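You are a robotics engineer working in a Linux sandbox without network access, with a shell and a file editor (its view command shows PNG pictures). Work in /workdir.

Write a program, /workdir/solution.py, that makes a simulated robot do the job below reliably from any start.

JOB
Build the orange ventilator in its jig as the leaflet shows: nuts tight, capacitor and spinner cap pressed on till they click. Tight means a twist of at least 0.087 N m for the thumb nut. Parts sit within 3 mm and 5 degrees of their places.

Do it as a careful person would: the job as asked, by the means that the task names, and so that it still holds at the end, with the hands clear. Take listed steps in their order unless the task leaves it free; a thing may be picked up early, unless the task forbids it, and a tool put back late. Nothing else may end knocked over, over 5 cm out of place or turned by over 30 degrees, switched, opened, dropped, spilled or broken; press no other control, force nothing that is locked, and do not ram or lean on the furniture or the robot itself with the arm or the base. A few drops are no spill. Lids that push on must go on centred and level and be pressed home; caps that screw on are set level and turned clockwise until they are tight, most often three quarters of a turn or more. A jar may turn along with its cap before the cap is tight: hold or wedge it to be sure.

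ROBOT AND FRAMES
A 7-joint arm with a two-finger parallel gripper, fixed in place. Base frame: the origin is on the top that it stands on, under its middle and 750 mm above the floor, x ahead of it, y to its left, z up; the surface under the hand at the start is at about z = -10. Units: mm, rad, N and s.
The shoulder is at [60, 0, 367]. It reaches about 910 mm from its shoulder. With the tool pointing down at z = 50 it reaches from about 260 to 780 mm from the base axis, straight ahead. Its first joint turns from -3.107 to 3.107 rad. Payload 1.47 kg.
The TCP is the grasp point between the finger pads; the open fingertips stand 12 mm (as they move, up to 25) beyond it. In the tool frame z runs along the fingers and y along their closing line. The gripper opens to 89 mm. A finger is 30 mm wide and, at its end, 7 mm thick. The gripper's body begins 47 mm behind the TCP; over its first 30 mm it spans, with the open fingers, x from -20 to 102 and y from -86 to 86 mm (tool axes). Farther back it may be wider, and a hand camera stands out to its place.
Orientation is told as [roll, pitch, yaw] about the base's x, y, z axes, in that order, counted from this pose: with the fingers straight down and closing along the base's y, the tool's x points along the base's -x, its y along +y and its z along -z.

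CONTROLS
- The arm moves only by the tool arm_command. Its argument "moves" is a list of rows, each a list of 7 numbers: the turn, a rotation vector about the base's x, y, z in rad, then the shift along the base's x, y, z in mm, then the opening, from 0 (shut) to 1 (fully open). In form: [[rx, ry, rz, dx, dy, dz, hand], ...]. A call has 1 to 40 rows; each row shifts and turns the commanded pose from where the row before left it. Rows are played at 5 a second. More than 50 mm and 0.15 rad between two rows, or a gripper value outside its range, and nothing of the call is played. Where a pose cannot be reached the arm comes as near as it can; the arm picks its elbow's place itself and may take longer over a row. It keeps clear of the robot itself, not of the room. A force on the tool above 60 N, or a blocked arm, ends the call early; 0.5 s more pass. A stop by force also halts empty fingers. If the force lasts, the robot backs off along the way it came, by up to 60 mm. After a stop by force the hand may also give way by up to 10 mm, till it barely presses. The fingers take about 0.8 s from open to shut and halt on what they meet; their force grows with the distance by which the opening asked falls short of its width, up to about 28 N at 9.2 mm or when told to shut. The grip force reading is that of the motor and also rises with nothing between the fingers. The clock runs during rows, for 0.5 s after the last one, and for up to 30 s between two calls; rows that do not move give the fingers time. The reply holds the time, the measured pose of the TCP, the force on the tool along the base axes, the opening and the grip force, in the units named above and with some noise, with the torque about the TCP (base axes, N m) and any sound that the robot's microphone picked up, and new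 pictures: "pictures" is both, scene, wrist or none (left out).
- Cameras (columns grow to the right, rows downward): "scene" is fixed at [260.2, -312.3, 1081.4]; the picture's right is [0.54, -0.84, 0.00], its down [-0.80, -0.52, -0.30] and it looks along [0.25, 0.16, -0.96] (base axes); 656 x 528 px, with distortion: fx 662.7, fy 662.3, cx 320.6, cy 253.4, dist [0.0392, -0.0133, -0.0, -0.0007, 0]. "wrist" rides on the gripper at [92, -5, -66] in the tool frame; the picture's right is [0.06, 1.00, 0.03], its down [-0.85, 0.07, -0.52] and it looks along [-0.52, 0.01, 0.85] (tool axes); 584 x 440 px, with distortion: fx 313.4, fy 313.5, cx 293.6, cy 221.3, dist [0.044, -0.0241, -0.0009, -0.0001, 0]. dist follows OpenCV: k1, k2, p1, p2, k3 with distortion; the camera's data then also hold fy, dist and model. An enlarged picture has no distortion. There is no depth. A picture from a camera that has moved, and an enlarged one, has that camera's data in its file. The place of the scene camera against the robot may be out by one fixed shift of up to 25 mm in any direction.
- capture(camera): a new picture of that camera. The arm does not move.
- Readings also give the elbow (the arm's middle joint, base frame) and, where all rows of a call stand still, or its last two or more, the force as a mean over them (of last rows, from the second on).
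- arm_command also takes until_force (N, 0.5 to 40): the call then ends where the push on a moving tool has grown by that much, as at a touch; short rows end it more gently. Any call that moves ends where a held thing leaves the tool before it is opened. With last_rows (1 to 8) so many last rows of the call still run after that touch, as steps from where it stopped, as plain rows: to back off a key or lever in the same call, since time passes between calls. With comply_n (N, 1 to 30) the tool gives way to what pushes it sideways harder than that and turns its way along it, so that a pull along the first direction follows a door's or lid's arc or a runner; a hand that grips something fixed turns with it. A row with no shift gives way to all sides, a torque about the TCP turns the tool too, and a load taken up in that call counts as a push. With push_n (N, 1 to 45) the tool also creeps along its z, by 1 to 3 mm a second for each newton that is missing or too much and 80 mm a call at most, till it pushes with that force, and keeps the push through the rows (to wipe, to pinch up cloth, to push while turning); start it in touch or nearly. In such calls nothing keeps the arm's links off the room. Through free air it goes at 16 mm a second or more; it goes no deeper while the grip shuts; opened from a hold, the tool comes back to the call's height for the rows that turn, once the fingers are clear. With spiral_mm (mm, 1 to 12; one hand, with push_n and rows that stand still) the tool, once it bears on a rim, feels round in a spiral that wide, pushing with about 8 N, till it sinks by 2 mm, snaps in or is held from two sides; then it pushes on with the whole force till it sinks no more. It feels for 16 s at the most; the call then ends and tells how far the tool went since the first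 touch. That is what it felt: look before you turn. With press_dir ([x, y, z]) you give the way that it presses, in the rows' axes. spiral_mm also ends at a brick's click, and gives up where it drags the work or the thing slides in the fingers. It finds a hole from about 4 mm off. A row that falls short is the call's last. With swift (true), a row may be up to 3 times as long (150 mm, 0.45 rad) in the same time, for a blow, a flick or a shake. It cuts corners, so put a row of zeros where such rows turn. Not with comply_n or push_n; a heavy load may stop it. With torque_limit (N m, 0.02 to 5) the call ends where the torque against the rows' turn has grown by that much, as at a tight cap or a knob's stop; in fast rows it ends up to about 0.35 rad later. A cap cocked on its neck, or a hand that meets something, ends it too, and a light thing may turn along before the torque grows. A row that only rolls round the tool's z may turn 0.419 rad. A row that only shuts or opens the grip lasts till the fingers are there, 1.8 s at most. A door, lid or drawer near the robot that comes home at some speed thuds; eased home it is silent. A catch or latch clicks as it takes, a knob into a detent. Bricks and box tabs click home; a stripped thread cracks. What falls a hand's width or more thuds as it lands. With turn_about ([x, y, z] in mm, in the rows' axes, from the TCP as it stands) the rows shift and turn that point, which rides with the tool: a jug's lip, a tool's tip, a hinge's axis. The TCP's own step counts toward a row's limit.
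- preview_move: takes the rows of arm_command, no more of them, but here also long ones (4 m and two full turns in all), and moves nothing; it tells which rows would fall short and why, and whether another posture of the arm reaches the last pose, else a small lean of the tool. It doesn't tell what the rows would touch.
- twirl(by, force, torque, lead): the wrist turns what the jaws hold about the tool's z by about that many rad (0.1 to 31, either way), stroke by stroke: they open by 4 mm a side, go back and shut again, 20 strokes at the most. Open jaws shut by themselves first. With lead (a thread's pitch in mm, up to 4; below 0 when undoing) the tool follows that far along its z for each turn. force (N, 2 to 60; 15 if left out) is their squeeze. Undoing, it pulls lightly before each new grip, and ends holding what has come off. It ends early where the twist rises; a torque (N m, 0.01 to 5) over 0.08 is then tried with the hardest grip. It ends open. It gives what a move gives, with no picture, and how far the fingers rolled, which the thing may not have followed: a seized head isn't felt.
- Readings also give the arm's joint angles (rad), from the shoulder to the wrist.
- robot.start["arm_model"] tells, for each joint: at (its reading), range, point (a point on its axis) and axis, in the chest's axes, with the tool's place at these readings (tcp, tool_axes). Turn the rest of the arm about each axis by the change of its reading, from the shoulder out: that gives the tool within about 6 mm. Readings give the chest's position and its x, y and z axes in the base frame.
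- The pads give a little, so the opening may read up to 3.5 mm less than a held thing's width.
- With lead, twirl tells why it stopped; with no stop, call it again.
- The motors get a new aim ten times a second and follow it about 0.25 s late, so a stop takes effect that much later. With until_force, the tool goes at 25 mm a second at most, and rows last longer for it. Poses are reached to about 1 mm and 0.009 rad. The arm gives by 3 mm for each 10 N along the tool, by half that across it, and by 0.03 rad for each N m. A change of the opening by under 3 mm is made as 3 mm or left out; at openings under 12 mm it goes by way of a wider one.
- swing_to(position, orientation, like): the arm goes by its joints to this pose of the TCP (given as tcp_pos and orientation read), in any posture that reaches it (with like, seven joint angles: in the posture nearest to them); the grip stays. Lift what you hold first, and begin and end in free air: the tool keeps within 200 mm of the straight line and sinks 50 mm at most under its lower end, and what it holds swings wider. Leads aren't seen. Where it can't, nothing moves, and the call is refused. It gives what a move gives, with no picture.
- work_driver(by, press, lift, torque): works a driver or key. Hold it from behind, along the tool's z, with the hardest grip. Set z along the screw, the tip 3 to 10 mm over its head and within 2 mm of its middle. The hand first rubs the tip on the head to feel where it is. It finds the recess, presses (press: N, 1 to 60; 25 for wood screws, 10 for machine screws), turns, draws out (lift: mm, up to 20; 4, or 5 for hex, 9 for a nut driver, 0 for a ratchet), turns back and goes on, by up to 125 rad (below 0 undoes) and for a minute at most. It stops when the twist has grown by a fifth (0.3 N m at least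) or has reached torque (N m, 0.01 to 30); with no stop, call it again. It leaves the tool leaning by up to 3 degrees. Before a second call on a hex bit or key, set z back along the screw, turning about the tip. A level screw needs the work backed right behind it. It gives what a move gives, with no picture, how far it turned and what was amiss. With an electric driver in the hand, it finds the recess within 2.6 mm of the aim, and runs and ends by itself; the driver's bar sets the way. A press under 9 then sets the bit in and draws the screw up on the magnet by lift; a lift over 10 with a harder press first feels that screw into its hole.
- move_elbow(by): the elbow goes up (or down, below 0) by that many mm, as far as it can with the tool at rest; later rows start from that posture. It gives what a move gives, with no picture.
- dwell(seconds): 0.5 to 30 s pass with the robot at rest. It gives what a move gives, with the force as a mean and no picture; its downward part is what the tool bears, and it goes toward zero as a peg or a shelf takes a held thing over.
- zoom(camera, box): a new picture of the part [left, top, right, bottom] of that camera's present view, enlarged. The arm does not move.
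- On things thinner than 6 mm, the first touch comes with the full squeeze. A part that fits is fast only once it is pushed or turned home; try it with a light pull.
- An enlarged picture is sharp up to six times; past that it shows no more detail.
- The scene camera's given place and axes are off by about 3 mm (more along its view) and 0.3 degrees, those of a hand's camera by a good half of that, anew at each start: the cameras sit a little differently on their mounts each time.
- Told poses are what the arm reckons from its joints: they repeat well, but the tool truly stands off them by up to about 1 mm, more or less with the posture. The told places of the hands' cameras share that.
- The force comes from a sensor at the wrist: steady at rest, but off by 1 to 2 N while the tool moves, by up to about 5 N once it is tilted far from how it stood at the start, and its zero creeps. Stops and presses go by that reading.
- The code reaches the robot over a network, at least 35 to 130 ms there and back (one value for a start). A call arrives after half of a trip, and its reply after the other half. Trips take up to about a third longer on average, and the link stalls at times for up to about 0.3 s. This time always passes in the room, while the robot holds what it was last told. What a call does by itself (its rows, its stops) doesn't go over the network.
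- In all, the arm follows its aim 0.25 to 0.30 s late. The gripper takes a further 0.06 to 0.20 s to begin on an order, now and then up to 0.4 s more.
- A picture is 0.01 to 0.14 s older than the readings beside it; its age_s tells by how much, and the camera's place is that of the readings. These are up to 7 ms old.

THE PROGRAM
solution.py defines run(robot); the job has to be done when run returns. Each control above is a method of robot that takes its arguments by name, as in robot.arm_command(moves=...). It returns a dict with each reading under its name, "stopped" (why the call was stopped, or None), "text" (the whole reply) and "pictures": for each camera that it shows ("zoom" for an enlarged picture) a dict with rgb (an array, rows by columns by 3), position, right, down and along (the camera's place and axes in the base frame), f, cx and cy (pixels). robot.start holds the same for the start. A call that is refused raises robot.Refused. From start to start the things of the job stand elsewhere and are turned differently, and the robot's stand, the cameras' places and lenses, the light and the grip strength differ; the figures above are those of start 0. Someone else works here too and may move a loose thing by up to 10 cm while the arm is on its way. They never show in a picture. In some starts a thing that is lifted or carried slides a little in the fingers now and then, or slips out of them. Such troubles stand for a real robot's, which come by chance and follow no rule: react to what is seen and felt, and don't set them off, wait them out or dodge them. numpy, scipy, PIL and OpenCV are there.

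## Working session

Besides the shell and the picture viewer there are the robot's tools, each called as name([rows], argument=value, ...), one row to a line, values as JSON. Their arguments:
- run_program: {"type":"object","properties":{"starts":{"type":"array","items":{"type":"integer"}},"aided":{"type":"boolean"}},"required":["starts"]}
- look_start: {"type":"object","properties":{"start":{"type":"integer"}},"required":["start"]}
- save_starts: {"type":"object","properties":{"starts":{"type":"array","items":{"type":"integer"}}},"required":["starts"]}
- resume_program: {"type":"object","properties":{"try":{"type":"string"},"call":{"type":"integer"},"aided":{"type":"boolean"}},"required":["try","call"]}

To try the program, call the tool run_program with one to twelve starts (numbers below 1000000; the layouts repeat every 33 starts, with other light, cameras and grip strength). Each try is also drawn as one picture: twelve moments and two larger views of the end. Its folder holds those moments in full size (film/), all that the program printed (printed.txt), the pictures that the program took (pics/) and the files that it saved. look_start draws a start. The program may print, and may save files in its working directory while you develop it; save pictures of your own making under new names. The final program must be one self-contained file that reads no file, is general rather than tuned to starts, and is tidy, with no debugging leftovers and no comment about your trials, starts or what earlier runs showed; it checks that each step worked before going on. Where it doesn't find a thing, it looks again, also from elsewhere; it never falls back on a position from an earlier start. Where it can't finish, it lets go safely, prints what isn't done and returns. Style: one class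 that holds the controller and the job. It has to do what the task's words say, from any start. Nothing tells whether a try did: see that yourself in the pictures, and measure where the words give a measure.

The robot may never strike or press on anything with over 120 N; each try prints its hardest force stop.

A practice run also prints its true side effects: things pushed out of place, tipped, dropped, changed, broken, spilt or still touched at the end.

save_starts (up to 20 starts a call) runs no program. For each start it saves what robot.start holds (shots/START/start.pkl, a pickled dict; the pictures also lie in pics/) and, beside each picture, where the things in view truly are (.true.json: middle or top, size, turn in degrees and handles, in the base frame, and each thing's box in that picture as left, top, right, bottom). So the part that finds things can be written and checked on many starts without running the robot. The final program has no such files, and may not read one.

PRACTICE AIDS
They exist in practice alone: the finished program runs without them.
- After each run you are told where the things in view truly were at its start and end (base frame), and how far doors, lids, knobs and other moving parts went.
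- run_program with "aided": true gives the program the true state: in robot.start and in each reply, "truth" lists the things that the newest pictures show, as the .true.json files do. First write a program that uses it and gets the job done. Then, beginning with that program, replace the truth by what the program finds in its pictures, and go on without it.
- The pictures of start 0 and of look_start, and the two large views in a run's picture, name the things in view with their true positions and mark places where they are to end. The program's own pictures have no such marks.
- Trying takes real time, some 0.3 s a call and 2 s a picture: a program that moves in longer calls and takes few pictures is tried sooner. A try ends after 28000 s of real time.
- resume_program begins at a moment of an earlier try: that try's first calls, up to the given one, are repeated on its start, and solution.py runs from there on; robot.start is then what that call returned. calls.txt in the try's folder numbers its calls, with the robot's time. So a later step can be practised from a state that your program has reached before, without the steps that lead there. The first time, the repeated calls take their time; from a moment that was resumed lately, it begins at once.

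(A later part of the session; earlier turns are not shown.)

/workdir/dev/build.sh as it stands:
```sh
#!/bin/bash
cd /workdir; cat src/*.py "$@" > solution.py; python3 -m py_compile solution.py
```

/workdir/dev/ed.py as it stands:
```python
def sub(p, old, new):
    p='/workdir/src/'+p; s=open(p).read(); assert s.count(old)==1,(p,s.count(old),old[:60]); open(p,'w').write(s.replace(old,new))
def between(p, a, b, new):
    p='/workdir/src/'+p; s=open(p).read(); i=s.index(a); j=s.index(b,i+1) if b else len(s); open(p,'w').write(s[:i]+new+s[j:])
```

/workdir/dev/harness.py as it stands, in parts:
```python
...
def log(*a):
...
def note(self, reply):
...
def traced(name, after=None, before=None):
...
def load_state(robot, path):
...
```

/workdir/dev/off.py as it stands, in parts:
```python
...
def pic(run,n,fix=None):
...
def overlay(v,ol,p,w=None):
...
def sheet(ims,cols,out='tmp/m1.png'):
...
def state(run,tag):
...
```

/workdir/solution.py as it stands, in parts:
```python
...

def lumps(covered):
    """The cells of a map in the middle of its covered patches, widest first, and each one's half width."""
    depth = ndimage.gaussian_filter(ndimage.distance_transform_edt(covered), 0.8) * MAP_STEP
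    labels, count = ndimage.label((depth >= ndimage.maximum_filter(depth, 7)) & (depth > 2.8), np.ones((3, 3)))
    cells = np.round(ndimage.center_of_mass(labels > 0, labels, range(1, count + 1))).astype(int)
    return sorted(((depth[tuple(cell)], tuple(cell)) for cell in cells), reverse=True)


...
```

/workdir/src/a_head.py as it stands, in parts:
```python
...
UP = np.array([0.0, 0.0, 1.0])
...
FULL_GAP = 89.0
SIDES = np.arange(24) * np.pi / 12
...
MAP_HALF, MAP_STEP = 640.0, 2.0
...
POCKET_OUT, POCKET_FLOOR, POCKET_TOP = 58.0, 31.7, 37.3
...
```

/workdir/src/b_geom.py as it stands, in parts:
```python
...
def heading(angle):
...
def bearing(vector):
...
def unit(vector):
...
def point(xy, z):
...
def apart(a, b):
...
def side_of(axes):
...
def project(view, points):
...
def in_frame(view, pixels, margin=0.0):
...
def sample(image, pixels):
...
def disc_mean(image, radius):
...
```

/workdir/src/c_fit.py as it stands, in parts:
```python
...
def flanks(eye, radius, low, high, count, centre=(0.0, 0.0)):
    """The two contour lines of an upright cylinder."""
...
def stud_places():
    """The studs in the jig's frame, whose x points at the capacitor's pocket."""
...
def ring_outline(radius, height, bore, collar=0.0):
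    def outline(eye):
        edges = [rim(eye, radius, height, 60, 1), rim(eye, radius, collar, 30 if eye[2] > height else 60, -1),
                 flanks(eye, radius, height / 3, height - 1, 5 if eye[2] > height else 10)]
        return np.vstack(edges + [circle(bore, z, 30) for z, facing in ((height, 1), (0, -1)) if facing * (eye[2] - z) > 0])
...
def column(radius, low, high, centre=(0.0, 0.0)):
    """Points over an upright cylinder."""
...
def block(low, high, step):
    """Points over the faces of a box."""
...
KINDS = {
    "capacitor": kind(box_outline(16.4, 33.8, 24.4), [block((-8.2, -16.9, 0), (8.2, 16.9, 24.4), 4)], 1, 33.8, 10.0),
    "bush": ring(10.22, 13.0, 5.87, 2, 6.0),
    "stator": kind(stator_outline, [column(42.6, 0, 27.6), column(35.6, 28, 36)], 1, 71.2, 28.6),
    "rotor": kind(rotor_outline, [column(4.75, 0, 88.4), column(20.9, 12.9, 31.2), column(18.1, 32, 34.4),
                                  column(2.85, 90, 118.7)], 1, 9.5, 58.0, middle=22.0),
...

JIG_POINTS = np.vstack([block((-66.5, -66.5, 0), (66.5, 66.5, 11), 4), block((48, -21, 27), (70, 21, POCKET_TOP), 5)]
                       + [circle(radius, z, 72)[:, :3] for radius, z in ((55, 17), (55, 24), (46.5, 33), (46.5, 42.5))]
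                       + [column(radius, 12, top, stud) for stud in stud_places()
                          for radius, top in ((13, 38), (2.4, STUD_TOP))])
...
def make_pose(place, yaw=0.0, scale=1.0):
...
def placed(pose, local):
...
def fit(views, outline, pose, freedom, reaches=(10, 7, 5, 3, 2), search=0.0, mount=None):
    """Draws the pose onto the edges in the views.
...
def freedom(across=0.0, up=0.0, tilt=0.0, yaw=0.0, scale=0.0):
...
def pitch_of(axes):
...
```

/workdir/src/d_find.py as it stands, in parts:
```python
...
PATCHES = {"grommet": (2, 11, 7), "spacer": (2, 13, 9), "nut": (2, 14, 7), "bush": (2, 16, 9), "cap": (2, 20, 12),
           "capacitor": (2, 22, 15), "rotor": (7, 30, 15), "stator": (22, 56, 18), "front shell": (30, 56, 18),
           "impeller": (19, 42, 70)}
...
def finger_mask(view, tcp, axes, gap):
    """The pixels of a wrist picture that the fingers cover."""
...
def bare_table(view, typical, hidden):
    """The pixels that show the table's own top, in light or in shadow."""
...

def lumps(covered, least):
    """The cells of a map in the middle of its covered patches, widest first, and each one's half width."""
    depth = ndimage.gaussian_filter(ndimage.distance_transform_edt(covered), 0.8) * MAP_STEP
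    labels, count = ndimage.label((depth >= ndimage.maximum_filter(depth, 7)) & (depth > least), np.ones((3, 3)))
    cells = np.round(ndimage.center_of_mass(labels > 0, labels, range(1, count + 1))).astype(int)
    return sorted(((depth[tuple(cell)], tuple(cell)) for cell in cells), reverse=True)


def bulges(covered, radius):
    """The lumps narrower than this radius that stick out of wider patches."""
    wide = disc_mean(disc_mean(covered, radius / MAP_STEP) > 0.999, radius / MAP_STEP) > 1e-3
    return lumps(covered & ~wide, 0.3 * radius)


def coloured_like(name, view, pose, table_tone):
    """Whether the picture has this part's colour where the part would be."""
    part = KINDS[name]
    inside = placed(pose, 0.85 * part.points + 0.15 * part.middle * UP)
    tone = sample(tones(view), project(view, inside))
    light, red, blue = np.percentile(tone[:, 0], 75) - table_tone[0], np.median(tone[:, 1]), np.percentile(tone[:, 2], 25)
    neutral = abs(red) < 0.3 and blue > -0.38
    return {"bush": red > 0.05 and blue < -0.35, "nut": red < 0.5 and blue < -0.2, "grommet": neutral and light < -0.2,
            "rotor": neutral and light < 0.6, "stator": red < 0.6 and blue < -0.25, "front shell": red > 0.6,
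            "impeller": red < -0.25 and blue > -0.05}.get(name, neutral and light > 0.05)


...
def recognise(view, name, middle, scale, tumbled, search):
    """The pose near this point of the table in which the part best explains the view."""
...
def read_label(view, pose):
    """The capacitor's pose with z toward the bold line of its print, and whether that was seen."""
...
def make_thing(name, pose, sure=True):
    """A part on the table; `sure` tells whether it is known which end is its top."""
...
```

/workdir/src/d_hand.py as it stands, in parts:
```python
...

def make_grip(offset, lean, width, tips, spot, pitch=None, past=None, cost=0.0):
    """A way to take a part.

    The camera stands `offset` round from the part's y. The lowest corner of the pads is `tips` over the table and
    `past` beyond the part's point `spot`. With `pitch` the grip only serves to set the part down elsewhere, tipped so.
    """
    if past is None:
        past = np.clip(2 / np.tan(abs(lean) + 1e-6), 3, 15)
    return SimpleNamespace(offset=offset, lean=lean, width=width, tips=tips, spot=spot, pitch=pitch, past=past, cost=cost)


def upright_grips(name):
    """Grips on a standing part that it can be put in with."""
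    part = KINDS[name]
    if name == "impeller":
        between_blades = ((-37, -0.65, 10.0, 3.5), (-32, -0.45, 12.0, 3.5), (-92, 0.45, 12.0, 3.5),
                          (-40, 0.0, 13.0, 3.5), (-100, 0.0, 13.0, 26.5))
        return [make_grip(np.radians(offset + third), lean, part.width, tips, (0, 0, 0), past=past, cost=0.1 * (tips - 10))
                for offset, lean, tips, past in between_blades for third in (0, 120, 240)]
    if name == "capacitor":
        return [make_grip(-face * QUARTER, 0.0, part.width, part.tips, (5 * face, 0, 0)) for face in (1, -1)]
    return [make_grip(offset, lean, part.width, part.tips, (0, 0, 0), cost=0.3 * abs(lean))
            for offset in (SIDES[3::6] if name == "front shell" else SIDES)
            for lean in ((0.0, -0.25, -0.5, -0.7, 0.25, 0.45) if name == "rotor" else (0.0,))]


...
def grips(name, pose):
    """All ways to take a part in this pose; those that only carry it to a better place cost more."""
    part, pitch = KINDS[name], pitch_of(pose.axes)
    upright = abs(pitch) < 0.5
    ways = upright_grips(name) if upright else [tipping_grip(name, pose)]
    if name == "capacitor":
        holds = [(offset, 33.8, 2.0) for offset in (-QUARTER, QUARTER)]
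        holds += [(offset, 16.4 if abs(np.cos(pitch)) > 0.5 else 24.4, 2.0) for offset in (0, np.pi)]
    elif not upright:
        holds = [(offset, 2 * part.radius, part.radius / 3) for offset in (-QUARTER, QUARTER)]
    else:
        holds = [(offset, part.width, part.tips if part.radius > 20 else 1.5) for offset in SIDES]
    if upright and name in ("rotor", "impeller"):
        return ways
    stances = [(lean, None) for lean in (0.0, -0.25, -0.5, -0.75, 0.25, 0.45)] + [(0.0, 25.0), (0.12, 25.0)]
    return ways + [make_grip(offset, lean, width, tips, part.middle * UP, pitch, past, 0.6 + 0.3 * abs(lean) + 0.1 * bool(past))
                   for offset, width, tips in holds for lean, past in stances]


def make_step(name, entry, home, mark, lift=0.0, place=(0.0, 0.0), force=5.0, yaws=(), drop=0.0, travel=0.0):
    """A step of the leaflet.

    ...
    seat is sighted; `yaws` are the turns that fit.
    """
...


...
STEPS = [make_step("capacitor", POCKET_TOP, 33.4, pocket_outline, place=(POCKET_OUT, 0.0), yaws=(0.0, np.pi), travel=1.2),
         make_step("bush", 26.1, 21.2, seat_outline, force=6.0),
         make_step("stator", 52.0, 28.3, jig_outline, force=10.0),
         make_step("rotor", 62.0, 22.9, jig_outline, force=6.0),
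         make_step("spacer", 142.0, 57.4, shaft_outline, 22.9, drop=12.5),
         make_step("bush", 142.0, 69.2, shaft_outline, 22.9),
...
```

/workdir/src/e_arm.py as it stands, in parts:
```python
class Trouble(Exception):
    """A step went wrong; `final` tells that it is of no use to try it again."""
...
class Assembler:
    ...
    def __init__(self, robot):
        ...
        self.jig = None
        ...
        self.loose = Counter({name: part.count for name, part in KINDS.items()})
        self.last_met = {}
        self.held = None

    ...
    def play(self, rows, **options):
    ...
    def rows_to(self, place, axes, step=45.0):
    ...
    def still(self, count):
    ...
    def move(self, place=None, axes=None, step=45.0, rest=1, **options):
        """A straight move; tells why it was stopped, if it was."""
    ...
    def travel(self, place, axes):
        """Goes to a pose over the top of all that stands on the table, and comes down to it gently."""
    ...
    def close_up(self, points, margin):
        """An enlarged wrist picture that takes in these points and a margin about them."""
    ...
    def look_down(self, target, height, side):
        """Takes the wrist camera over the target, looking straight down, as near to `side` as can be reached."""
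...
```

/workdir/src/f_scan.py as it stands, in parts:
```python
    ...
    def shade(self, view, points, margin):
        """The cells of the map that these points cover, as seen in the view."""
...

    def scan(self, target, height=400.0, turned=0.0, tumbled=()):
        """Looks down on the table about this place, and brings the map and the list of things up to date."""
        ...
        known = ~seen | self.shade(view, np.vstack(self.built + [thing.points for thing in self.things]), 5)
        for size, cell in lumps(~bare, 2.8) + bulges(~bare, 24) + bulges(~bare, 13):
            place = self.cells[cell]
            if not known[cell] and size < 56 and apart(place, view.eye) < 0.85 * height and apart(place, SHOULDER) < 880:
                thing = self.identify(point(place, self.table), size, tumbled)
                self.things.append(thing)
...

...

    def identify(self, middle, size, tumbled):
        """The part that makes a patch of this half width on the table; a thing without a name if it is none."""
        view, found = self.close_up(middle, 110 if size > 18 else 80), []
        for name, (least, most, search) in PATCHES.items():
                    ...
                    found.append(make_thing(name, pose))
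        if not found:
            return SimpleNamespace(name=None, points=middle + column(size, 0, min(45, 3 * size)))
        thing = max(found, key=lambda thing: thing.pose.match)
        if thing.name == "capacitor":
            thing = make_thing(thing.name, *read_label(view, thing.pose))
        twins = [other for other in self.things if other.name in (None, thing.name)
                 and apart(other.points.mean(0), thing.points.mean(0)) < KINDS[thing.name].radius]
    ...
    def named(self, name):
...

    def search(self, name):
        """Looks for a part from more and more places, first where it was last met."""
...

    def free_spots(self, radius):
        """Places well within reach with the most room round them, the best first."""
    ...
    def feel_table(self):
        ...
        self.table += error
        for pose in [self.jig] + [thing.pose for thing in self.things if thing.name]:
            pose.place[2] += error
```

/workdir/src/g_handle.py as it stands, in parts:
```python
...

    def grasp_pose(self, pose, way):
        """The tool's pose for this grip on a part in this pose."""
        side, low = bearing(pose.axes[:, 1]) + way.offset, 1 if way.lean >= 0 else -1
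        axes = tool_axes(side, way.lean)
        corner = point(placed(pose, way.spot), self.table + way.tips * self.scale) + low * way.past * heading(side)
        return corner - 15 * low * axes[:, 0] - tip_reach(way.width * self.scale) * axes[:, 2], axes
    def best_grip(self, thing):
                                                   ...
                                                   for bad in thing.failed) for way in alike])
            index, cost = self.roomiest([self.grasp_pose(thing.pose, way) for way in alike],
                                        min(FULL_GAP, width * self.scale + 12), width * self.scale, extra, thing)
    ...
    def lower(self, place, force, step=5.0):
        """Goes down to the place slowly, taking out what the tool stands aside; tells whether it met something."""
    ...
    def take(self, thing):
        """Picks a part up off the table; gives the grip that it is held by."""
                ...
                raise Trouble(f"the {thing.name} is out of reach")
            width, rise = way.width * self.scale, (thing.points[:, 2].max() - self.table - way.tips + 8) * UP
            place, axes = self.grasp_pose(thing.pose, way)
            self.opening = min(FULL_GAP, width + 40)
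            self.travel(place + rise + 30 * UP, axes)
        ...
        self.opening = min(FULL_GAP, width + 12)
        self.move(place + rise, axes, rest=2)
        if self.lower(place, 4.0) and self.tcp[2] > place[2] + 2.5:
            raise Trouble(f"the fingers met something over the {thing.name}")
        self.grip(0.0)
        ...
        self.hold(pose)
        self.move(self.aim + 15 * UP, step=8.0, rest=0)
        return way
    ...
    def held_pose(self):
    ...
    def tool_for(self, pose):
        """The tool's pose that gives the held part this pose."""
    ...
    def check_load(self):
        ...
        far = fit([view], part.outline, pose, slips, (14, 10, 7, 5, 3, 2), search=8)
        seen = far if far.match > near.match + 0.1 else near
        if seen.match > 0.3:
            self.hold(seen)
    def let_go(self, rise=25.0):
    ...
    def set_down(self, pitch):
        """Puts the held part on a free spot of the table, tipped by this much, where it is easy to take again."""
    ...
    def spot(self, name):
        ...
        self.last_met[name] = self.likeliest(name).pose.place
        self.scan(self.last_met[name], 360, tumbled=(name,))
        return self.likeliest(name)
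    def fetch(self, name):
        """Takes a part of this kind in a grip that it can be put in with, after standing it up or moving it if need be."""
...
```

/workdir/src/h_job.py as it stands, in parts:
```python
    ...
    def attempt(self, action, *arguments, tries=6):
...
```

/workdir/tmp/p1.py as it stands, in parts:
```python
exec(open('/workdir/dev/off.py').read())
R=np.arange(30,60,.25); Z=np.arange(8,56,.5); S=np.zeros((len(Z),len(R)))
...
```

View /workdir/tmp/m1.png

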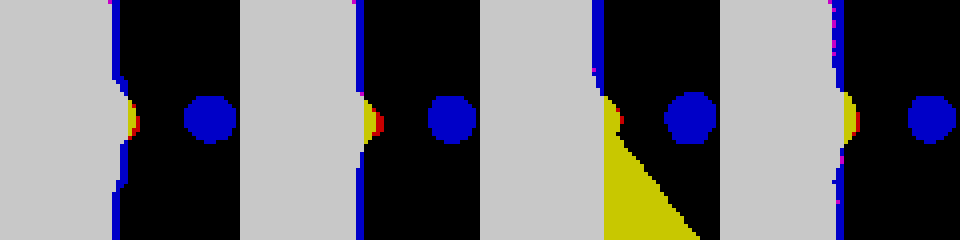

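```bash
cd /workdir && python3 - <<'E'
exec(open('/workdir/dev/ed.py').read())
sub('d_find.py','def lumps(covered, least):','def lumps(covered):')
sub('d_find.py','(depth > least)','(depth > 2.8)')
between('d_find.py','def bulges(','def coloured_like(','''def bulges(covered):
    """The lumps that stick out of wider patches."""
    wide = disc_mean(disc_mean(covered, 32 / MAP_STEP) > 0.9999, 32 / MAP_STEP) > 1e-4
    return lumps(covered & ~wide)


''')
sub('f_scan.py','in lumps(~bare, 2.8) + bulges(~bare, 24) + bulges(~bare, 13):','in lumps(~bare) + (bulges(~bare) if sought and not self.named(sought) else []):')
sub('f_scan.py','turned=0.0, tumbled=()):','turned=0.0, sought=None):')
sub('f_scan.py','point(place, self.table), size, tumbled)','point(place, self.table), size, sought)')
sub('f_scan.py','def identify(self, middle, size, tumbled):','def identify(self, middle, size, sought):')
between('f_scan.py','        view, found = self.close_up(middle, 110','        if not found:','''        view = self.close_up(middle, 110 if size > 18 else 80)
        found = [thing for name, (least, most, search) in PATCHES.items() if self.loose[name] and least < size < most
                 for thing in self.sightings(view, name, [middle], name == sought, search)]
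''')
sub('f_scan.py','''        if thing.name == "capacitor":
            thing = make_thing(thing.name, *read_label(view, thing.pose))
''','')
sub('f_scan.py','    def identify(self','''    def sightings(self, view, name, places, tumbled, search):
        """The parts of this kind that the view shows resting near these places."""
        for place in places:
            pose = recognise(view, name, place, self.scale, tumbled, search)
            pose.match -= 0.0 if coloured_like(name, view, pose, self.table_tone) else 0.15
            if pose.match > 0.64:
                yield make_thing(name, *read_label(view, pose)) if name == "capacitor" else make_thing(name, pose)

    def identify(self''')
between('f_scan.py','    def search(self, name):','    def free_spots(','''    def scan_jig(self, name, side):
        """Looks from one side whether a part has fallen onto the jig or onto what is built in it."""
        self.look_down(placed(self.jig, 90 * heading(side)), 380, bearing(-self.jig.axes[:, 0]))
        view, built = self.close_up(self.jig.place + 40 * UP, 95), np.vstack(self.built)
        places = placed(self.jig, np.vstack([29 * heading(SIDES[::3]), np.clip(80 * heading(side + SIDES[:9] - SIDES[4]), -60, 60)]))
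        places[:, 2] = [built[np.linalg.norm(built[:, :2] - place[:2], axis=1) < 4, 2].max() for place in places]
        seats = placed(self.jig, np.vstack([stud_places(), 0 * UP]))
        found = [thing for thing in self.sightings(view, name, places, True, 12)
                 if min(apart(thing.pose.place, seat) for seat in seats) > 7]
        self.things += sorted(found, key=lambda thing: thing.pose.match)[-1:]

    def scan_anew(self, name, target, turned):
        self.things = [thing for thing in self.things if thing.name or apart(thing.points[0], target) > 260]
        self.scan(target, 400, turned, sought=name)

    def search(self, name):
        """Looks for a part from more and more places, first where it was last met."""
        places = [(150, 0), (0, 200), (0, -200), (220, 250), (220, -250), (-90, 0), (-60, 400), (-60, -400), (380, 0)]
        looks = [(self.scan_anew, placed(self.jig, point(xy, 0)), turned) for turned in (1.2, -1.2) for xy in places]
        if name in self.last_met:
            near = apart(self.last_met[name], self.jig.place) < 130
            looks[:0] = ([(self.scan_anew, self.last_met[name], turned) for turned in (0.0, 2.0)]
                         + [(self.scan_jig, side) for side in SIDES[3::6] if near])
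        for look, *where in looks:
            look(name, *where)
            if self.named(name):
                return
        raise Trouble(f"no {name} was found", final=True)

''')
sub('g_handle.py','360, tumbled=(name,))','360, sought=name)')
sub('c_fit.py','''(66.5, 66.5, 11), 4), block((48, -21, 27), (70, 21, POCKET_TOP), 5)]''','''(66.5, 66.5, 10.3), 4), block((48, -21, 27), (70, 21, POCKET_TOP), 5),
                        column(42, 26, 26.1)]''')
sub('g_handle.py','''    def grasp_pose(self, pose, way):
        """The tool's pose for this grip on a part in this pose."""
''','''    def grasp_pose(self, thing, way):
        """The tool's pose for this grip on the part."""
        pose, floor = thing.pose, thing.points[:, 2].min()
''')
sub('g_handle.py','self.table + way.tips * self.scale','floor + way.tips * self.scale')
s=open('/workdir/src/g_handle.py').read().replace('self.grasp_pose(thing.pose, way)','self.grasp_pose(thing, way)'); open('/workdir/src/g_handle.py','w').write(s)
sub('g_handle.py','(thing.points[:, 2].max() - self.table - way.tips + 8)','(np.ptp(thing.points[:, 2]) - way.tips + 8)')
sub('f_scan.py','''        for pose in [self.jig] + [thing.pose for thing in self.things if thing.name]:
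            pose.place[2] += error
''','''        for pose in [self.jig] + [thing.pose for thing in self.things if thing.name]:
            pose.place[2] += error
        for points in self.built + [thing.points for thing in self.things]:
            points[:, 2] += error
''')
exec(open('/workdir/dev/off.py').read())
run='034_start9'; a=state(run,10); ims=[]
for n in (421,426,429,446,474,480,504):
    view=pic(run,n,a.mount_fix); ax=view.axes@a.lens_axes.T; tcp=view.eye-ax@a.lens_place
    hidden=finger_mask(view,tcp,ax,89); pixels=project(view,a.cells)
    seen=in_frame(view,pixels,3)&(sample(np.uint8(hidden),pixels)==0)
    bare=seen&(sample(np.float32(bare_table(view,a.table_tone,hidden)),pixels)>.5)
    known=~seen|a.shade(view,np.vstack(a.built+[t.points for t in a.things]),5)
    print(n,[(round(s),a.cells[c][:2].astype(int).tolist(),'K'*int(known[c])) for s,c in bulges(~bare) if (not known[c] and s<56 and apart(a.cells[c],view.eye)<340) or apart(a.cells[c],(426,-162))<10])
E
grep -n "^#37[1-4]" runs/034_start9/log.txt | cut -c1-100; grep -h "table .* scale" runs/03[34]*/log.txt | cut -c1-70
```

```text
421 [(5, [659, -213], ''), (3, [422, -166], '')]
426 [(3, [422, -166], '')]
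429 [(5, [658, -212], ''), (5, [81, -105], ''), (3, [421, -165], '')]
446 [(5, [106, -124], '')]
474 [(3, [419, -169], '')]
480 [(3, [421, -165], '')]
504 [(5, [104, -125], ''), (4, [364, 77], ''), (3, [421, -165], '')]
428:#371 t620 arm_c9  p[417.9, -141.5, 142.7] e[-14.5,-27.7,-33.2] r[4,2,-349] F[-0.2, 0.1, -0.4] ga
430:#372 t621 arm_c4  p[418.1, -140.9, 172.8] e[0.2,0.6,0.1] r[0,0,0] F[-0.5, 0.0, -0.6] gap0.0 gf22
431:#373 t623 swing0  p[418.0, -141.0, 172.6] e[-0.1,-0.1,-0.2] r[0,0,0] F[-0.4, -0.1, -0.6] gap0.0 
433:#374 t627 arm_c19  p[380.5, -168.1, 294.7] e[0.1,-0.5,0.3] r[-4,-2,3] F[-0.6, 0.1, -0.4] gap88.8
  table -3.47 scale 1.008 fix [-0.89 -1.8  -0.82 -0.   -0.    0.  ]
  table -4.86 scale 1.005 fix [-3.28 -2.74  1.27 -0.   -0.   -0.  ]
  table -3.87 scale 1.008 fix [-1.04 -3.1  -1.57 -0.    0.   -0.  ]
  table -2.17 scale 1.041 fix [-2.02  0.36  0.33 -0.    0.    0.  ]
  table -5.77 scale 0.976 fix [ 0.1  -0.92  3.35 -0.   -0.    0.  ]
  table -3.96 scale 0.990 fix [-1.23 -1.12  1.95 -0.   -0.    0.  ]
  table -3.77 scale 1.052 fix [-2.37 -0.46  1.93  0.    0.    0.  ]
  table -8.46 scale 1.003 fix [-2.18 -1.61  1.83 -0.    0.   -0.  ]
```

```bash
cd /workdir && python3 - <<'E'
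exec(open('/workdir/dev/ed.py').read())
sub('d_find.py','def lumps(covered):','def lumps(covered, least=2.8):')
sub('d_find.py','(depth > 2.8)','(depth > least)')
sub('d_find.py','lumps(covered & ~wide)','lumps(covered & ~wide, 2.1)')
sub('f_scan.py','name == sought, search)]','name == sought, search + 4 * (size < 4.5))]')
E
cat > dev/t2.py <<'E'
def let_fall(a, name, xy, z):
    a.fetch(name); p = make_pose(placed(a.jig, point(xy, z)), bearing(a.held_pose().axes[:, 0]), a.scale)
    a.travel(*a.tool_for(p)); a.last_met[name] = point(a.tcp, a.table); a.let_go(); log('== STEP x fell')
@guarded
def run(robot):
    a = load_state(robot, '/workdir/runs/034_start9/state_10.pkl'); a.note(robot.start); a.opening = a.gap
    a.built[0] = placed(a.jig, JIG_POINTS)
    a.things = [t for t in a.things if t.name != 'grommet']; a.last_met['grommet'] = point(a.tcp, a.table)
    a.attempt(let_fall, a, 'grommet', (0, 30), 150)
    a.attempt(a.do, STEPS[10])
    for xy in ((58, -58), (-28, 10), (0, -58)):
        a.attempt(let_fall, a, 'nut', xy, 150)
        keep = a.named('nut'); a.things = [t for t in a.things if t.name != 'nut'] + [SimpleNamespace(**{**vars(t), 'name': 'bush'}) for t in keep]
        a.attempt(a.fetch, 'nut'); a.set_down(0.0)
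E
dev/build.sh dev/harness.py dev/t2.py
```

```text
(no output)
```

resume_program(try="034_start9", call=372, aided=true)

```text
start 9: the program ran to its end; ended at 1457 s after 597 calls; force stops 0; side effects: none; picture: runs/035_start9/film.png
truly, at the start (base frame, mm): bronze bush middle [357.0, -142.0, -2.0], turned 43.0 degrees; bronze bush middle [414.0, -279.0, -2.0], turned 53.0 degrees; wound stator middle [415.0, -20.0, 10.0], turned 120.0 degrees; motor rotor middle [262.0, 37.0, 51.0], turned 71.0 degrees; nylon spacer middle [443.0, -333.0, -3.0], turned 61.0 degrees; front shell middle [480.0, 86.0, 15.0], turned -41.0 degrees; black grommet middle [391.0, -187.0, -4.0], turned -66.0 degrees; black grommet middle [575.0, -90.0, -4.0], turned 71.0 degrees; black grommet middle [351.0, -108.0, -4.0], turned -121.0 degrees; black grommet middle [412.0, -226.0, -4.0], turned -133.0 degrees; fan impeller middle [712.0, -279.0, 2.0], turned -37.0 degrees; thumb nut middle [284.0, -161.0, -2.0], turned 152.0 degrees; thumb nut middle [348.0, -347.0, -2.0], turned 44.0 degrees; thumb nut middle [641.0, -433.0, -2.0], turned 67.0 degrees; thumb nut middle [507.0, -421.0, -2.0], turned -21.0 degrees; run capacitor middle [598.0, -29.0, 0.0], turned 73.0 degrees
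truly, at the end (base frame, mm): wound stator middle [483.0, -120.0, 41.0], turned 145.0 degrees; motor rotor middle [481.0, -122.0, 77.0], turned 50.0 degrees; front shell middle [482.0, -122.0, 68.0], turned -124.0 degrees; black grommet middle [359.0, -94.0, -2.0], turned 38.0 degrees; black grommet middle [533.0, -113.0, 86.0], turned 126.0 degrees; black grommet middle [471.0, -70.0, 85.0], turned -166.0 degrees; black grommet middle [491.0, -175.0, 80.0], turned -113.0 degrees; fan impeller middle [712.0, -279.0, 2.0], turned -37.0 degrees; thumb nut middle [284.0, -161.0, -2.0], turned 152.0 degrees; thumb nut middle [349.0, 294.0, -2.0], turned -15.0 degrees; thumb nut middle [641.0, -433.0, -2.0], turned 67.0 degrees; thumb nut middle [507.0, -421.0, -2.0], turned -21.0 degrees; run capacitor middle [451.0, -168.0, 35.0], turned -34.0 degrees; spinner cap middle [317.0, -33.0, 3.0], turned -111.0 degrees; leaflet middle [716.0, 63.0, 123.0], turned -52.0 degrees; rear shell middle [477.0, -129.0, 52.0], turned -34.0 degrees
Trying again: the fingers met something over the grommet.
Trying again: the fingers met something over the grommet.
Trying again: the grommet does not go into its seat.
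Trying again: the grommet does not go into its seat.
Trying again: the grommet does not go into its seat.
Trying again: the nut is not where it was.
Trying again: the nut is not where it was.
Trying again: the nut is not where it was.
```

```bash
cd /workdir && dev/lg.sh 035_start9 150 | grep -v "id size.*None" | head -42; python3 dev/mont.py 6 260 runs/035_start9/f00[1-9].jpg runs/035_start9/f01[0-2].jpg
```

```text
#358 t627 c2 {uf8.0} p[380.3,-167.4,294.2] e[-0.4,-0.3,-0.2] F[-0.7,0.5,-0.6] gap88.8 
id size 3 -> grommet 0.83
#364 t630 c2 {uf8.0} p[388.3,-188.4,255.2] e[0.4,0.5,0.8] F[-0.9,0.5,-0.3] gap88.8 
#367 t641 c8 {uf8.0} p[419.1,-169.6,65.0] e[0.7,0.3,0.6] F[-0.4,0.2,-0.1] gap53.6 
f1 measure grommet m0.82 [-0.52 -0.62 0. ] T [ 1.1 1.4 -0.2]
#369 t643 c3 p[416.6,-170.4,33.8] e[-1.2,0.1,-0.6] F[-2.4,-0.5,0.5] gap26.8 
#370 t644 c4 {uf4.0} p[416.6,-171.4,32.2] e[-1.2,-0.9,13.7] F[-2.2,-1.5,-1.1] gap26.4 st 3: F
!! TROUBLE the fingers met something over the grommet
#374 t654 c2 {uf8.0} p[387.4,-189.8,254.5] e[-0.0,-0.3,0.1] F[-0.5,0.4,0.0] gap88.8 
#377 t666 c8 {uf8.0} p[417.2,-171.3,64.4] e[-0.6,-0.8,0.0] F[-0.5,0.3,-0.1] gap54.0 
f2 measure grommet m0.80 [ 0.11 -0.04 0. ] T [ 1. 1.4 -0.2]
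#379 t667 c3 p[422.7,-174.7,37.3] e[4.8,-4.2,2.9] F[3.8,-5.3,2.5] gap27.2 
#380 t668 c5 {uf4.0} p[422.9,-175.0,37.1] e[5.0,-4.5,18.6] F[1.4,-1.5,-0.7] gap26.4 st 2: F
!! TROUBLE the fingers met something over the grommet
#384 t678 c2 {uf8.0} p[388.1,-190.0,254.9] e[0.6,-0.5,0.5] F[-0.9,0.4,-0.2] gap88.8 
#387 t690 c8 {uf8.0} p[416.5,-168.4,64.5] e[0.2,0.0,0.1] F[-0.5,0.2,0.0] gap54.0 
f3 measure grommet m0.81 [-0.03 0.15 0. ] T [ 1. 1.3 -0.2]
f4 take grommet m0.54 [ 0.18 -0.24 0. ] T [ 0.8 0.5 -0.2]
#393 t695 c2 p[416.1,-168.6,32.9] e[-0.2,0.1,-0.8] F[-2.1,-1.6,-0.4] gap14.0 
took grommet off 120 lean 0.00 tips 1.5 pitch -0.0 gap 14.0 held [-10.2 0.16 27.18]
#398 t710 c6 {uf8.0} p[427.4,265.9,36.3] e[-0.0,-0.0,-0.4] F[-0.6,0.1,0.0] gap14.0 
f5 check_load grommet m0.39 [-0.17 -0.09 -0.25] T [-0.3 1.4 -0.4] tilt 10
f6 check_load grommet m0.46 [-0.23 0.14 -9.38] T [-0.2 1.2 8.4] tilt 10
#401 t713 c8 {uf2.5} p[427.8,265.6,20.0] e[0.2,-0.4,6.1] F[-0.2,0.2,-0.1] gap14.0 st 7: F
#406 t721 c2 {uf8.0} p[428.0,255.1,64.6] e[0.5,-0.6,0.2] F[-0.4,0.4,-0.4] gap54.0 
f7 measure grommet m0.91 [0.18 0.19 0. ] T [-0.6 1.1 -0.2]
f8 take grommet m0.68 [-0.48 0.17 0. ] T [-0.2 1. -0.2]
took grommet off 60 lean 0.00 tips 1.5 pitch None gap 14.0 held [-0.58 -0.02 26.86]
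#416 t733 c2 {uf8.0} p[504.3,-142.4,169.7] e[-0.1,0.7,0.8] F[-0.7,0.1,-0.2] gap14.0 
== STEP x fell
== STEP 10 grommet
#420 t738 c2 {uf8.0} p[466.9,-168.5,294.2] e[0.1,-0.0,-0.2] F[-0.6,0.6,0.0] gap88.8 
#425 t745 c2 {uf8.0} p[543.6,-165.9,294.1] e[-0.0,-0.3,-0.3] F[-0.7,0.7,-0.2] gap88.8 
#430 t752 c2 {uf8.0} p[438.3,-235.1,274.5] e[0.9,0.4,0.1] F[-0.9,0.6,0.1] gap88.8 
#433 t755 c2 {uf8.0} p[461.1,-167.9,254.2] e[-0.5,0.3,-0.2] F[-1.1,0.2,0.1] gap88.8 
#436 t762 c4 {uf8.0} p[508.2,-151.3,148.4] e[-0.2,0.1,-0.5] F[-0.8,0.3,-0.2] gap53.6 
f9 measure grommet m0.47 [-1.83 1.12 0. ] T [ 2.8 -0. 2.7] tilt 4
f10 take grommet m0.28 [-0.13 0.07 0. ] T [ 1.9 -0.1 3.8] tilt 2
took grommet off -135 lean 0.12 tips 1.5 pitch -0.0 gap 14.4 held [-10.16 0.24 30.57]
#446 t778 c11 {uf8.0} p[439.5,260.5,38.1] e[-1.1,1.1,-0.6] F[-0.4,0.0,0.0] gap14.4 
f11 check_load grommet m0.48 [ 0.02 -0.12 -0.02] T [1.7 2.4 3.5] tilt 2
f12 check_load grommet m0.60 [-0.01 0.02 1.92] T [1.7 2.3 1.4] tilt 2
```

View /workdir/tmp/m1.png

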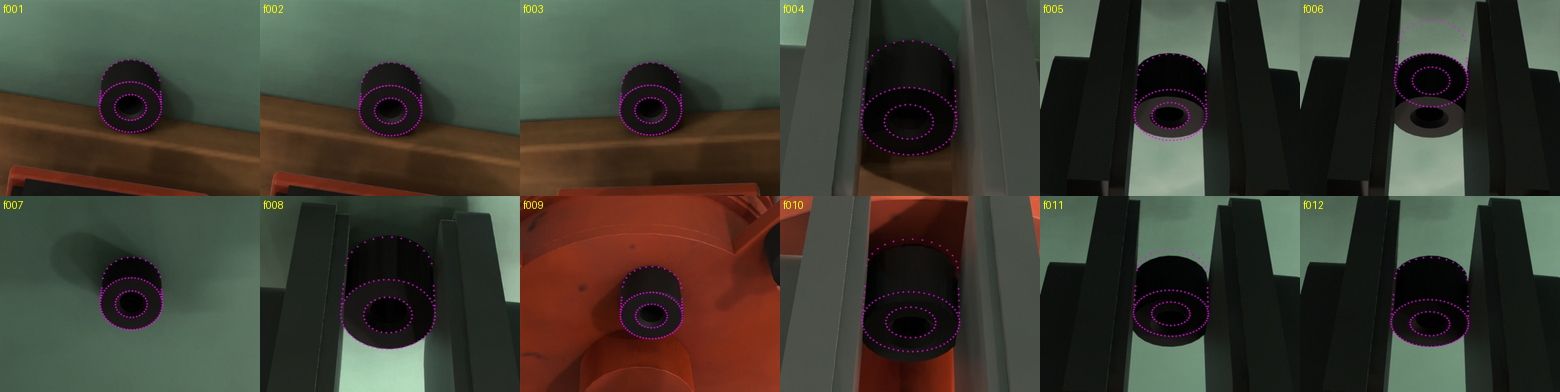

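```bash
cd /workdir && python3 - <<'E'
exec(open('/workdir/dev/ed.py').read())
between('d_hand.py','def make_grip(','def upright_grips(','''def make_grip(offset, lean, width, tips, spot, pitch=None, past=None, cost=0.0, aside=0.0):
    """A way to take a part.

    The camera stands `offset` round from the part's y. The lowest corner of the pads is `tips` over the table and
    `past` beyond the part's point `spot`. With `pitch` the grip only serves to set the part down elsewhere, tipped so.
    The hand comes and goes `aside` toward its camera.
    """
    if past is None:
        past = np.clip(2 / np.tan(abs(lean) + 1e-6), 3, 15)
    return SimpleNamespace(offset=offset, lean=lean, width=width, tips=tips, spot=spot, pitch=pitch, past=past, cost=cost,
                           aside=aside)


''')
between('d_hand.py','    stances = [(lean, None)','def make_step(','''    for offset, width, tips in holds:
        carry = partial(make_grip, offset, width=width, tips=tips, spot=part.middle * UP, pitch=pitch)
        ways += [carry(lean, cost=0.6 + 0.3 * abs(lean)) for lean in (0.0, -0.25, -0.5, -0.75, 0.25, 0.45)]
        ways += [carry(lean, past=past, cost=cost, aside=10.0)
                 for lean, past, cost in ((0.0, 25.0, 0.7), (0.12, 25.0, 0.75), (0.17, 26.5, 1.0))]
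    return ways


''')
between('g_handle.py','            width, rise = way.width','            self.opening = min(FULL_GAP, width + 40)','''            place, axes = self.grasp_pose(thing, way)
            width, aside = way.width * self.scale, way.aside * heading(side_of(axes))
            rise = (np.ptp(thing.points[:, 2]) - way.tips + 8) * UP + aside
''')
sub('g_handle.py','self.move(self.aim + 15 * UP, step=8.0, rest=0)','self.move(self.aim + 15 * UP + aside, step=8.0, rest=0)')
sub('g_handle.py','''        seen = far if far.match > near.match + 0.1 else near
''','''        between_pads = ((placed(far, part.points) - pinch) @ z).min() < 2.5
        seen = far if between_pads and far.match > near.match + 0.15 else near
''')
sub('g_handle.py','''        self.move(place + rise, axes, rest=2)
        if self.lower(place, 4.0) and self.tcp[2] > place[2] + 2.5:
''','''        met = self.play(self.rows_to(place + rise, axes, 10.0) + self.still(1), until_force=4.0) or self.lower(place, 4.0)
        if met and self.tcp[2] > place[2] + 2.5:
''')
E
grep -n "def lower" -A5 src/g_handle.py
```

```text
47:    def lower(self, place, force, step=5.0):
48-        """Goes down to the place slowly, taking out what the tool stands aside; tells whether it met something."""
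49-        return self.play(self.rows_to(point(place, self.tcp[2] - 1), self.aim_axes) + self.rows_to(place, self.aim_axes, step),
50-                         until_force=force)
51-
52-    def take(self, thing):
```

```bash
cd /workdir && python3 - <<'E'
exec(open('/workdir/dev/ed.py').read())
between('g_handle.py','    def lower(','    def take(','''    def lower(self, place, force, step=5.0, aside=0.0):
        """Goes down to the place slowly, from straight over it or from `aside` of that; tells whether it met something."""
        rows = self.rows_to(point(place + aside, self.tcp[2] - 1), self.aim_axes) + self.rows_to(place, self.aim_axes, step)
        return self.play(rows, until_force=force)

''')
sub('g_handle.py','''        met = self.play(self.rows_to(place + rise, axes, 10.0) + self.still(1), until_force=4.0) or self.lower(place, 4.0)
        if met and self.tcp[2] > place[2] + 2.5:
''','''        met = self.play(self.rows_to(place + rise, axes, 10.0) + self.still(1), until_force=4.0)
        if met or self.lower(place, 3.0, aside=aside) and self.tcp[2] > place[2] + 2.5:
''')
E
dev/build.sh dev/harness.py dev/t2.py
```

```text
(no output)
```

resume_program(try="034_start9", call=372, aided=true)

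```text
start 9: the program ran to its end; ended at 983 s after 232 calls; force stops 0; side effects: none; picture: runs/036_start9/film.png
truly, at the start (base frame, mm): bronze bush middle [357.0, -142.0, -2.0], turned 43.0 degrees; bronze bush middle [414.0, -279.0, -2.0], turned 53.0 degrees; wound stator middle [415.0, -20.0, 10.0], turned 120.0 degrees; motor rotor middle [262.0, 37.0, 51.0], turned 71.0 degrees; nylon spacer middle [443.0, -333.0, -3.0], turned 61.0 degrees; front shell middle [480.0, 86.0, 15.0], turned -41.0 degrees; black grommet middle [391.0, -187.0, -4.0], turned -66.0 degrees; black grommet middle [575.0, -90.0, -4.0], turned 71.0 degrees; black grommet middle [351.0, -108.0, -4.0], turned -121.0 degrees; black grommet middle [412.0, -226.0, -4.0], turned -133.0 degrees; fan impeller middle [712.0, -279.0, 2.0], turned -37.0 degrees; thumb nut middle [284.0, -161.0, -2.0], turned 152.0 degrees; thumb nut middle [348.0, -347.0, -2.0], turned 44.0 degrees; thumb nut middle [641.0, -433.0, -2.0], turned 67.0 degrees; thumb nut middle [507.0, -421.0, -2.0], turned -21.0 degrees; run capacitor middle [598.0, -29.0, 0.0], turned 73.0 degrees
truly, at the end (base frame, mm): wound stator middle [487.0, -118.0, 38.0], turned 130.0 degrees; motor rotor middle [486.0, -118.0, 74.0], turned 35.0 degrees; front shell middle [487.0, -119.0, 65.0], turned -141.0 degrees; black grommet middle [433.0, -113.0, 80.0], turned -47.0 degrees; black grommet middle [539.0, -124.0, 80.0], turned 93.0 degrees; black grommet middle [492.0, -65.0, 80.0], turned -171.0 degrees; black grommet middle [481.0, -171.0, 80.0], turned -119.0 degrees; fan impeller middle [712.0, -279.0, 2.0], turned -37.0 degrees; thumb nut middle [284.0, -161.0, -2.0], turned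 152.0 degrees; thumb nut middle [404.0, -109.0, 9.0], turned 40.0 degrees; thumb nut middle [641.0, -433.0, -2.0], turned 67.0 degrees; thumb nut middle [507.0, -421.0, -2.0], turned -21.0 degrees; run capacitor middle [441.0, -154.0, 36.0], turned -51.0 degrees; spinner cap middle [317.0, -33.0, 3.0], turned -111.0 degrees; rear shell middle [478.0, -124.0, 50.0], turned -51.0 degrees; leaflet middle [716.0, 63.0, 123.0], turned -52.0 degrees
Trying again: the nut is not where it was.
Trying again: the nut is not where it was.
Trying again: the nut is not where it was.
Trying again: the nut is not where it was.
Trying again: the nut is not where it was.
)
    ~~~~~~~~~^^^^^^^^^^^^^^^^
  File "solution.py", line 1498, in attempt
    return action(*arguments)
  File "solution.py", line 1359, in fetch
    way = self.take(self.likeliest(name))
  File "solution.py", line 1591, in g
    r = f(self, *a, **k)
  File "solution.py", line 1264, in take
    if self.measure(thing):
       ~~~~~~~~~~~~^^^^^^^
  File "solution.py", line 1236, in measure
    raise Trouble(f"the {thing.name} is not where it was")
<run_path>.Trouble: the nut is not where it was
```

```bash
cd /workdir && dev/lg.sh 036_start9 120 | grep -v "id size.*None\|^#" | grep -E "took|measure|STEP|put" | tail -19; python3 dev/mont.py 6 260 $(ls runs/036_start9/f0*.jpg | tail -6)
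```

```text
took grommet off -165 lean 0.00 tips 1.5 pitch None gap 14.0 held [ 0.6 0.06 27.46]
== STEP x fell
== STEP 10 grommet
f7 measure grommet m0.76 [ 0.09 -0.01 0. ] T [0.2 1. 0.8]
took grommet off -150 lean 0.17 tips 1.5 pitch -0.0 gap 14.0 held [-10.69 0.22 31.42]
f11 measure grommet m0.93 [1.3 0.26 0. ] T [-0.7 1.1 -0.2]
took grommet off -120 lean 0.00 tips 1.5 pitch None gap 14.0 held [-0.22 -0.15 27.06]
put grommet foot 83.4 (home 82.6) aside [ 0.51 -0.55]
f16 measure nut m0.80 [-0.8 0.28 0. ] T [1.5 0.8 0.5]
took nut off -135 lean 0.00 tips 3.5 pitch None gap 17.2 held [-0.51 0.07 28.76]
== STEP x fell
f18 measure nut m0.08 [ -0.93 -11.43 0. ] turn [-0. -0. -3.4] T [-118.6 67.7 -1. ]
f19 measure nut m0.06 [10.49 -1.83 0. ] turn [ 0. -0. 4.6] T [-130.4 57.6 -1. ]
f20 measure nut m0.08 [ 1.19 -10.17 0. ] turn [-0. 0. -2.4] T [-112.5 72.9 -1. ]
f21 measure nut m0.08 [ 7.24 -4.42 0. ] turn [ 0. -0. 2.8] T [-127.4 60.1 -1. ]
f22 measure nut m0.06 [ 7.56 -5.67 0. ] turn [0. 0. 0.7] T [-112.6 73.1 -1. ]
f23 measure nut m0.22 [-11.28 9.2 0. ] turn [ 0. 0. -0.2] T [-130.6 29.5 -1. ]
if self.measure(thing):
File "solution.py",line 1236,in measure
```

View /workdir/tmp/m1.png

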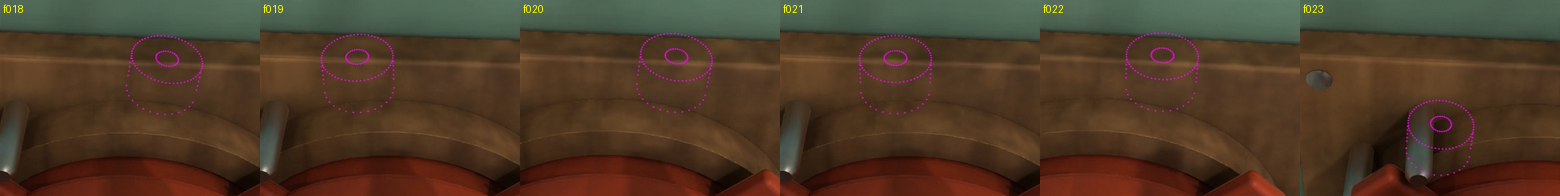

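```bash
cd /workdir && python3 - <<'E'
exec(open('/workdir/dev/off.py').read())
import time
run='036_start9'; a=state('034_start9',10); a.built[0]=placed(a.jig,JIG_POINTS); built=np.vstack(a.built); ims=[]
ns=sorted(int(os.path.basename(f).split('_')[0]) for f in glob.glob(f'runs/{run}/pics/*zoom*.png'))
sel=[n for n in ns if abs(pic(run,n).eye[2]-a.table-380)<6]; print(sel)
for n in (sel[0],sel[-1]):
    view=pic(run,n,a.mount_fix); t=time.time(); name='grommet' if n==sel[0] else 'nut'
    places = placed(a.jig, np.vstack([29 * heading(SIDES[::3]), np.clip(80 * heading(SIDES), -60, 60)]))
    places[:, 2] = [built[np.linalg.norm(built[:, :2] - place[:2], axis=1) < 4, 2].max() for place in places]
    F=sorted(a.sightings(view,name,places,True,12),key=lambda t:-t.pose.match); print(time.time()-t)
    print([(round(f.pose.match,2),((f.pose.place-a.jig.place)@a.jig.axes).round().tolist(),round(pitch_of(f.pose.axes))) for f in F[:8]])
    for f in F: view.rgb=overlay(view,KINDS[name].outline,f.pose)
    ims.append(view.rgb)
sheet(ims,2)
E
```

```text
[472, 543, 564, 586, 609, 631, 653]
1.1444036960601807
[(0.79, [-63.0, -62.0, 17.0], 2), (0.75, [-2.0, 31.0, 83.0], 0), (0.7, [-48.0, -73.0, 17.0], 2), (0.69, [24.0, -63.0, 17.0], 2), (0.67, [-51.0, 56.0, 17.0], 2), (0.66, [-52.0, 56.0, 17.0], 2), (0.66, [56.0, -24.0, 64.0], 2), (0.64, [-63.0, 32.0, 17.0], 2)]
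1.1293349266052246
[(0.89, [58.0, -58.0, 10.0], 0), (0.79, [-52.0, 54.0, 18.0], 2), (0.78, [-52.0, 54.0, 18.0], 2), (0.75, [-2.0, 53.0, 18.0], 2), (0.74, [-30.0, 54.0, 18.0], 2), (0.72, [55.0, -36.0, 18.0], 2), (0.68, [-44.0, -73.0, 18.0], 2), (0.66, [52.0, 23.0, 18.0], 2)]
```

View /workdir/tmp/m1.png

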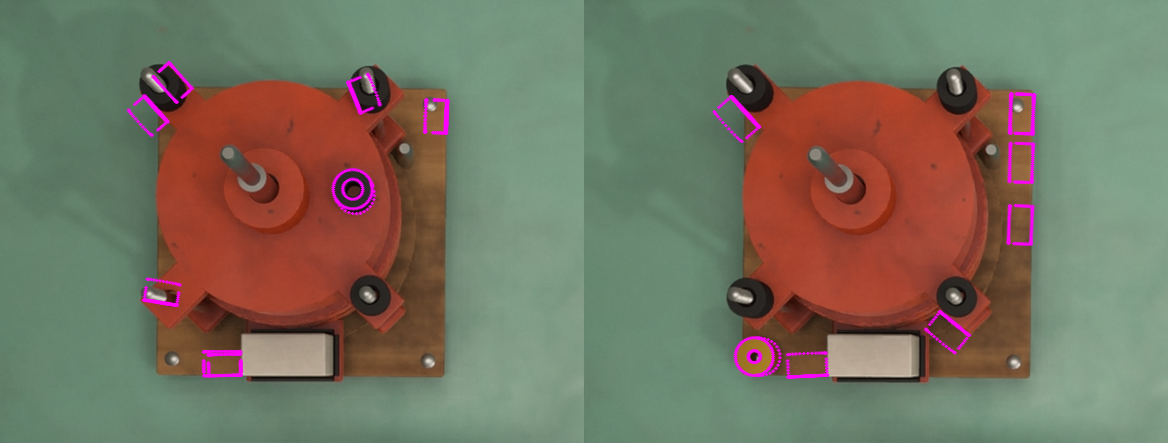

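```bash
cd /workdir && python3 - <<'E'
exec(open('/workdir/dev/ed.py').read())
sub('c_fit.py','flanks(eye, radius, height / 3, height - 1, 5 if eye[2] > height else 10)]','flanks(eye, radius, height / 3, height - 1, 5 if abs(unit(eye)[2]) > 0.5 else 22)]')
between('f_scan.py','    def scan_jig(','    def scan_anew(','''    def scan_jig(self, name):
        """Looks from all round whether a part has fallen onto the jig or onto what is built in it."""
        views, built = [], np.vstack(self.built)
        for side in SIDES[3::6]:
            self.look_down(placed(self.jig, 70 * heading(side)), 380, bearing(-self.jig.axes[:, 0]))
            views.append(self.close_up(self.jig.place + 40 * UP, 90))
        ledges = placed(self.jig, np.vstack([29 * heading(SIDES[::3]), np.clip(80 * heading(SIDES), -60, 60)]))
        ledges[:, 2] = [built[np.linalg.norm(built[:, :2] - ledge[:2], axis=1) < 4, 2].max() for ledge in ledges]
        barred = [*placed(self.jig, stud_places()), self.jig.place, *self.not_there]
        found = [thing for view in views for thing in self.sightings(view, name, ledges, True, 12)
                 if min(apart(thing.pose.place, place) for place in barred) > 7]
        for thing in found:
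            matches = [fit([view], KINDS[name].outline, thing.pose, freedom(across=0.5), (3, 2)).match for view in views]
            thing.pose.match = np.mean(sorted(matches)[1:])
        self.things += sorted((thing for thing in found if thing.pose.match > 0.45), key=lambda thing: thing.pose.match)[-1:]

''')
sub('f_scan.py','''                         + [(self.scan_jig, side) for side in SIDES[3::6] if near])''','''                         + [(self.scan_jig,)] * near)''')
sub('e_arm.py','        self.last_met = {}\n','        self.last_met, self.not_there = {}, []\n')
sub('g_handle.py','''            raise Trouble(f"the {thing.name} is not where it was")''','''            self.not_there.append(was.place)
            raise Trouble(f"the {thing.name} is not where it was")''')
E
cat >> dev/harness.py <<'E'
traced('scan_jig', lambda a, r, n: '  scan_jig ' + str([(((t.pose.place - a.jig.place) @ a.jig.axes).round(), round(t.pose.match, 2), round(pitch_of(t.pose.axes))) for t in a.named(n)]))
E
sed -i "s/    a.built\[0\] = placed(a.jig, JIG_POINTS)/    a.built[0] = placed(a.jig, JIG_POINTS); a.not_there = []/" dev/t2.py; dev/build.sh dev/harness.py dev/t2.py
```

```text
(no output)
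```

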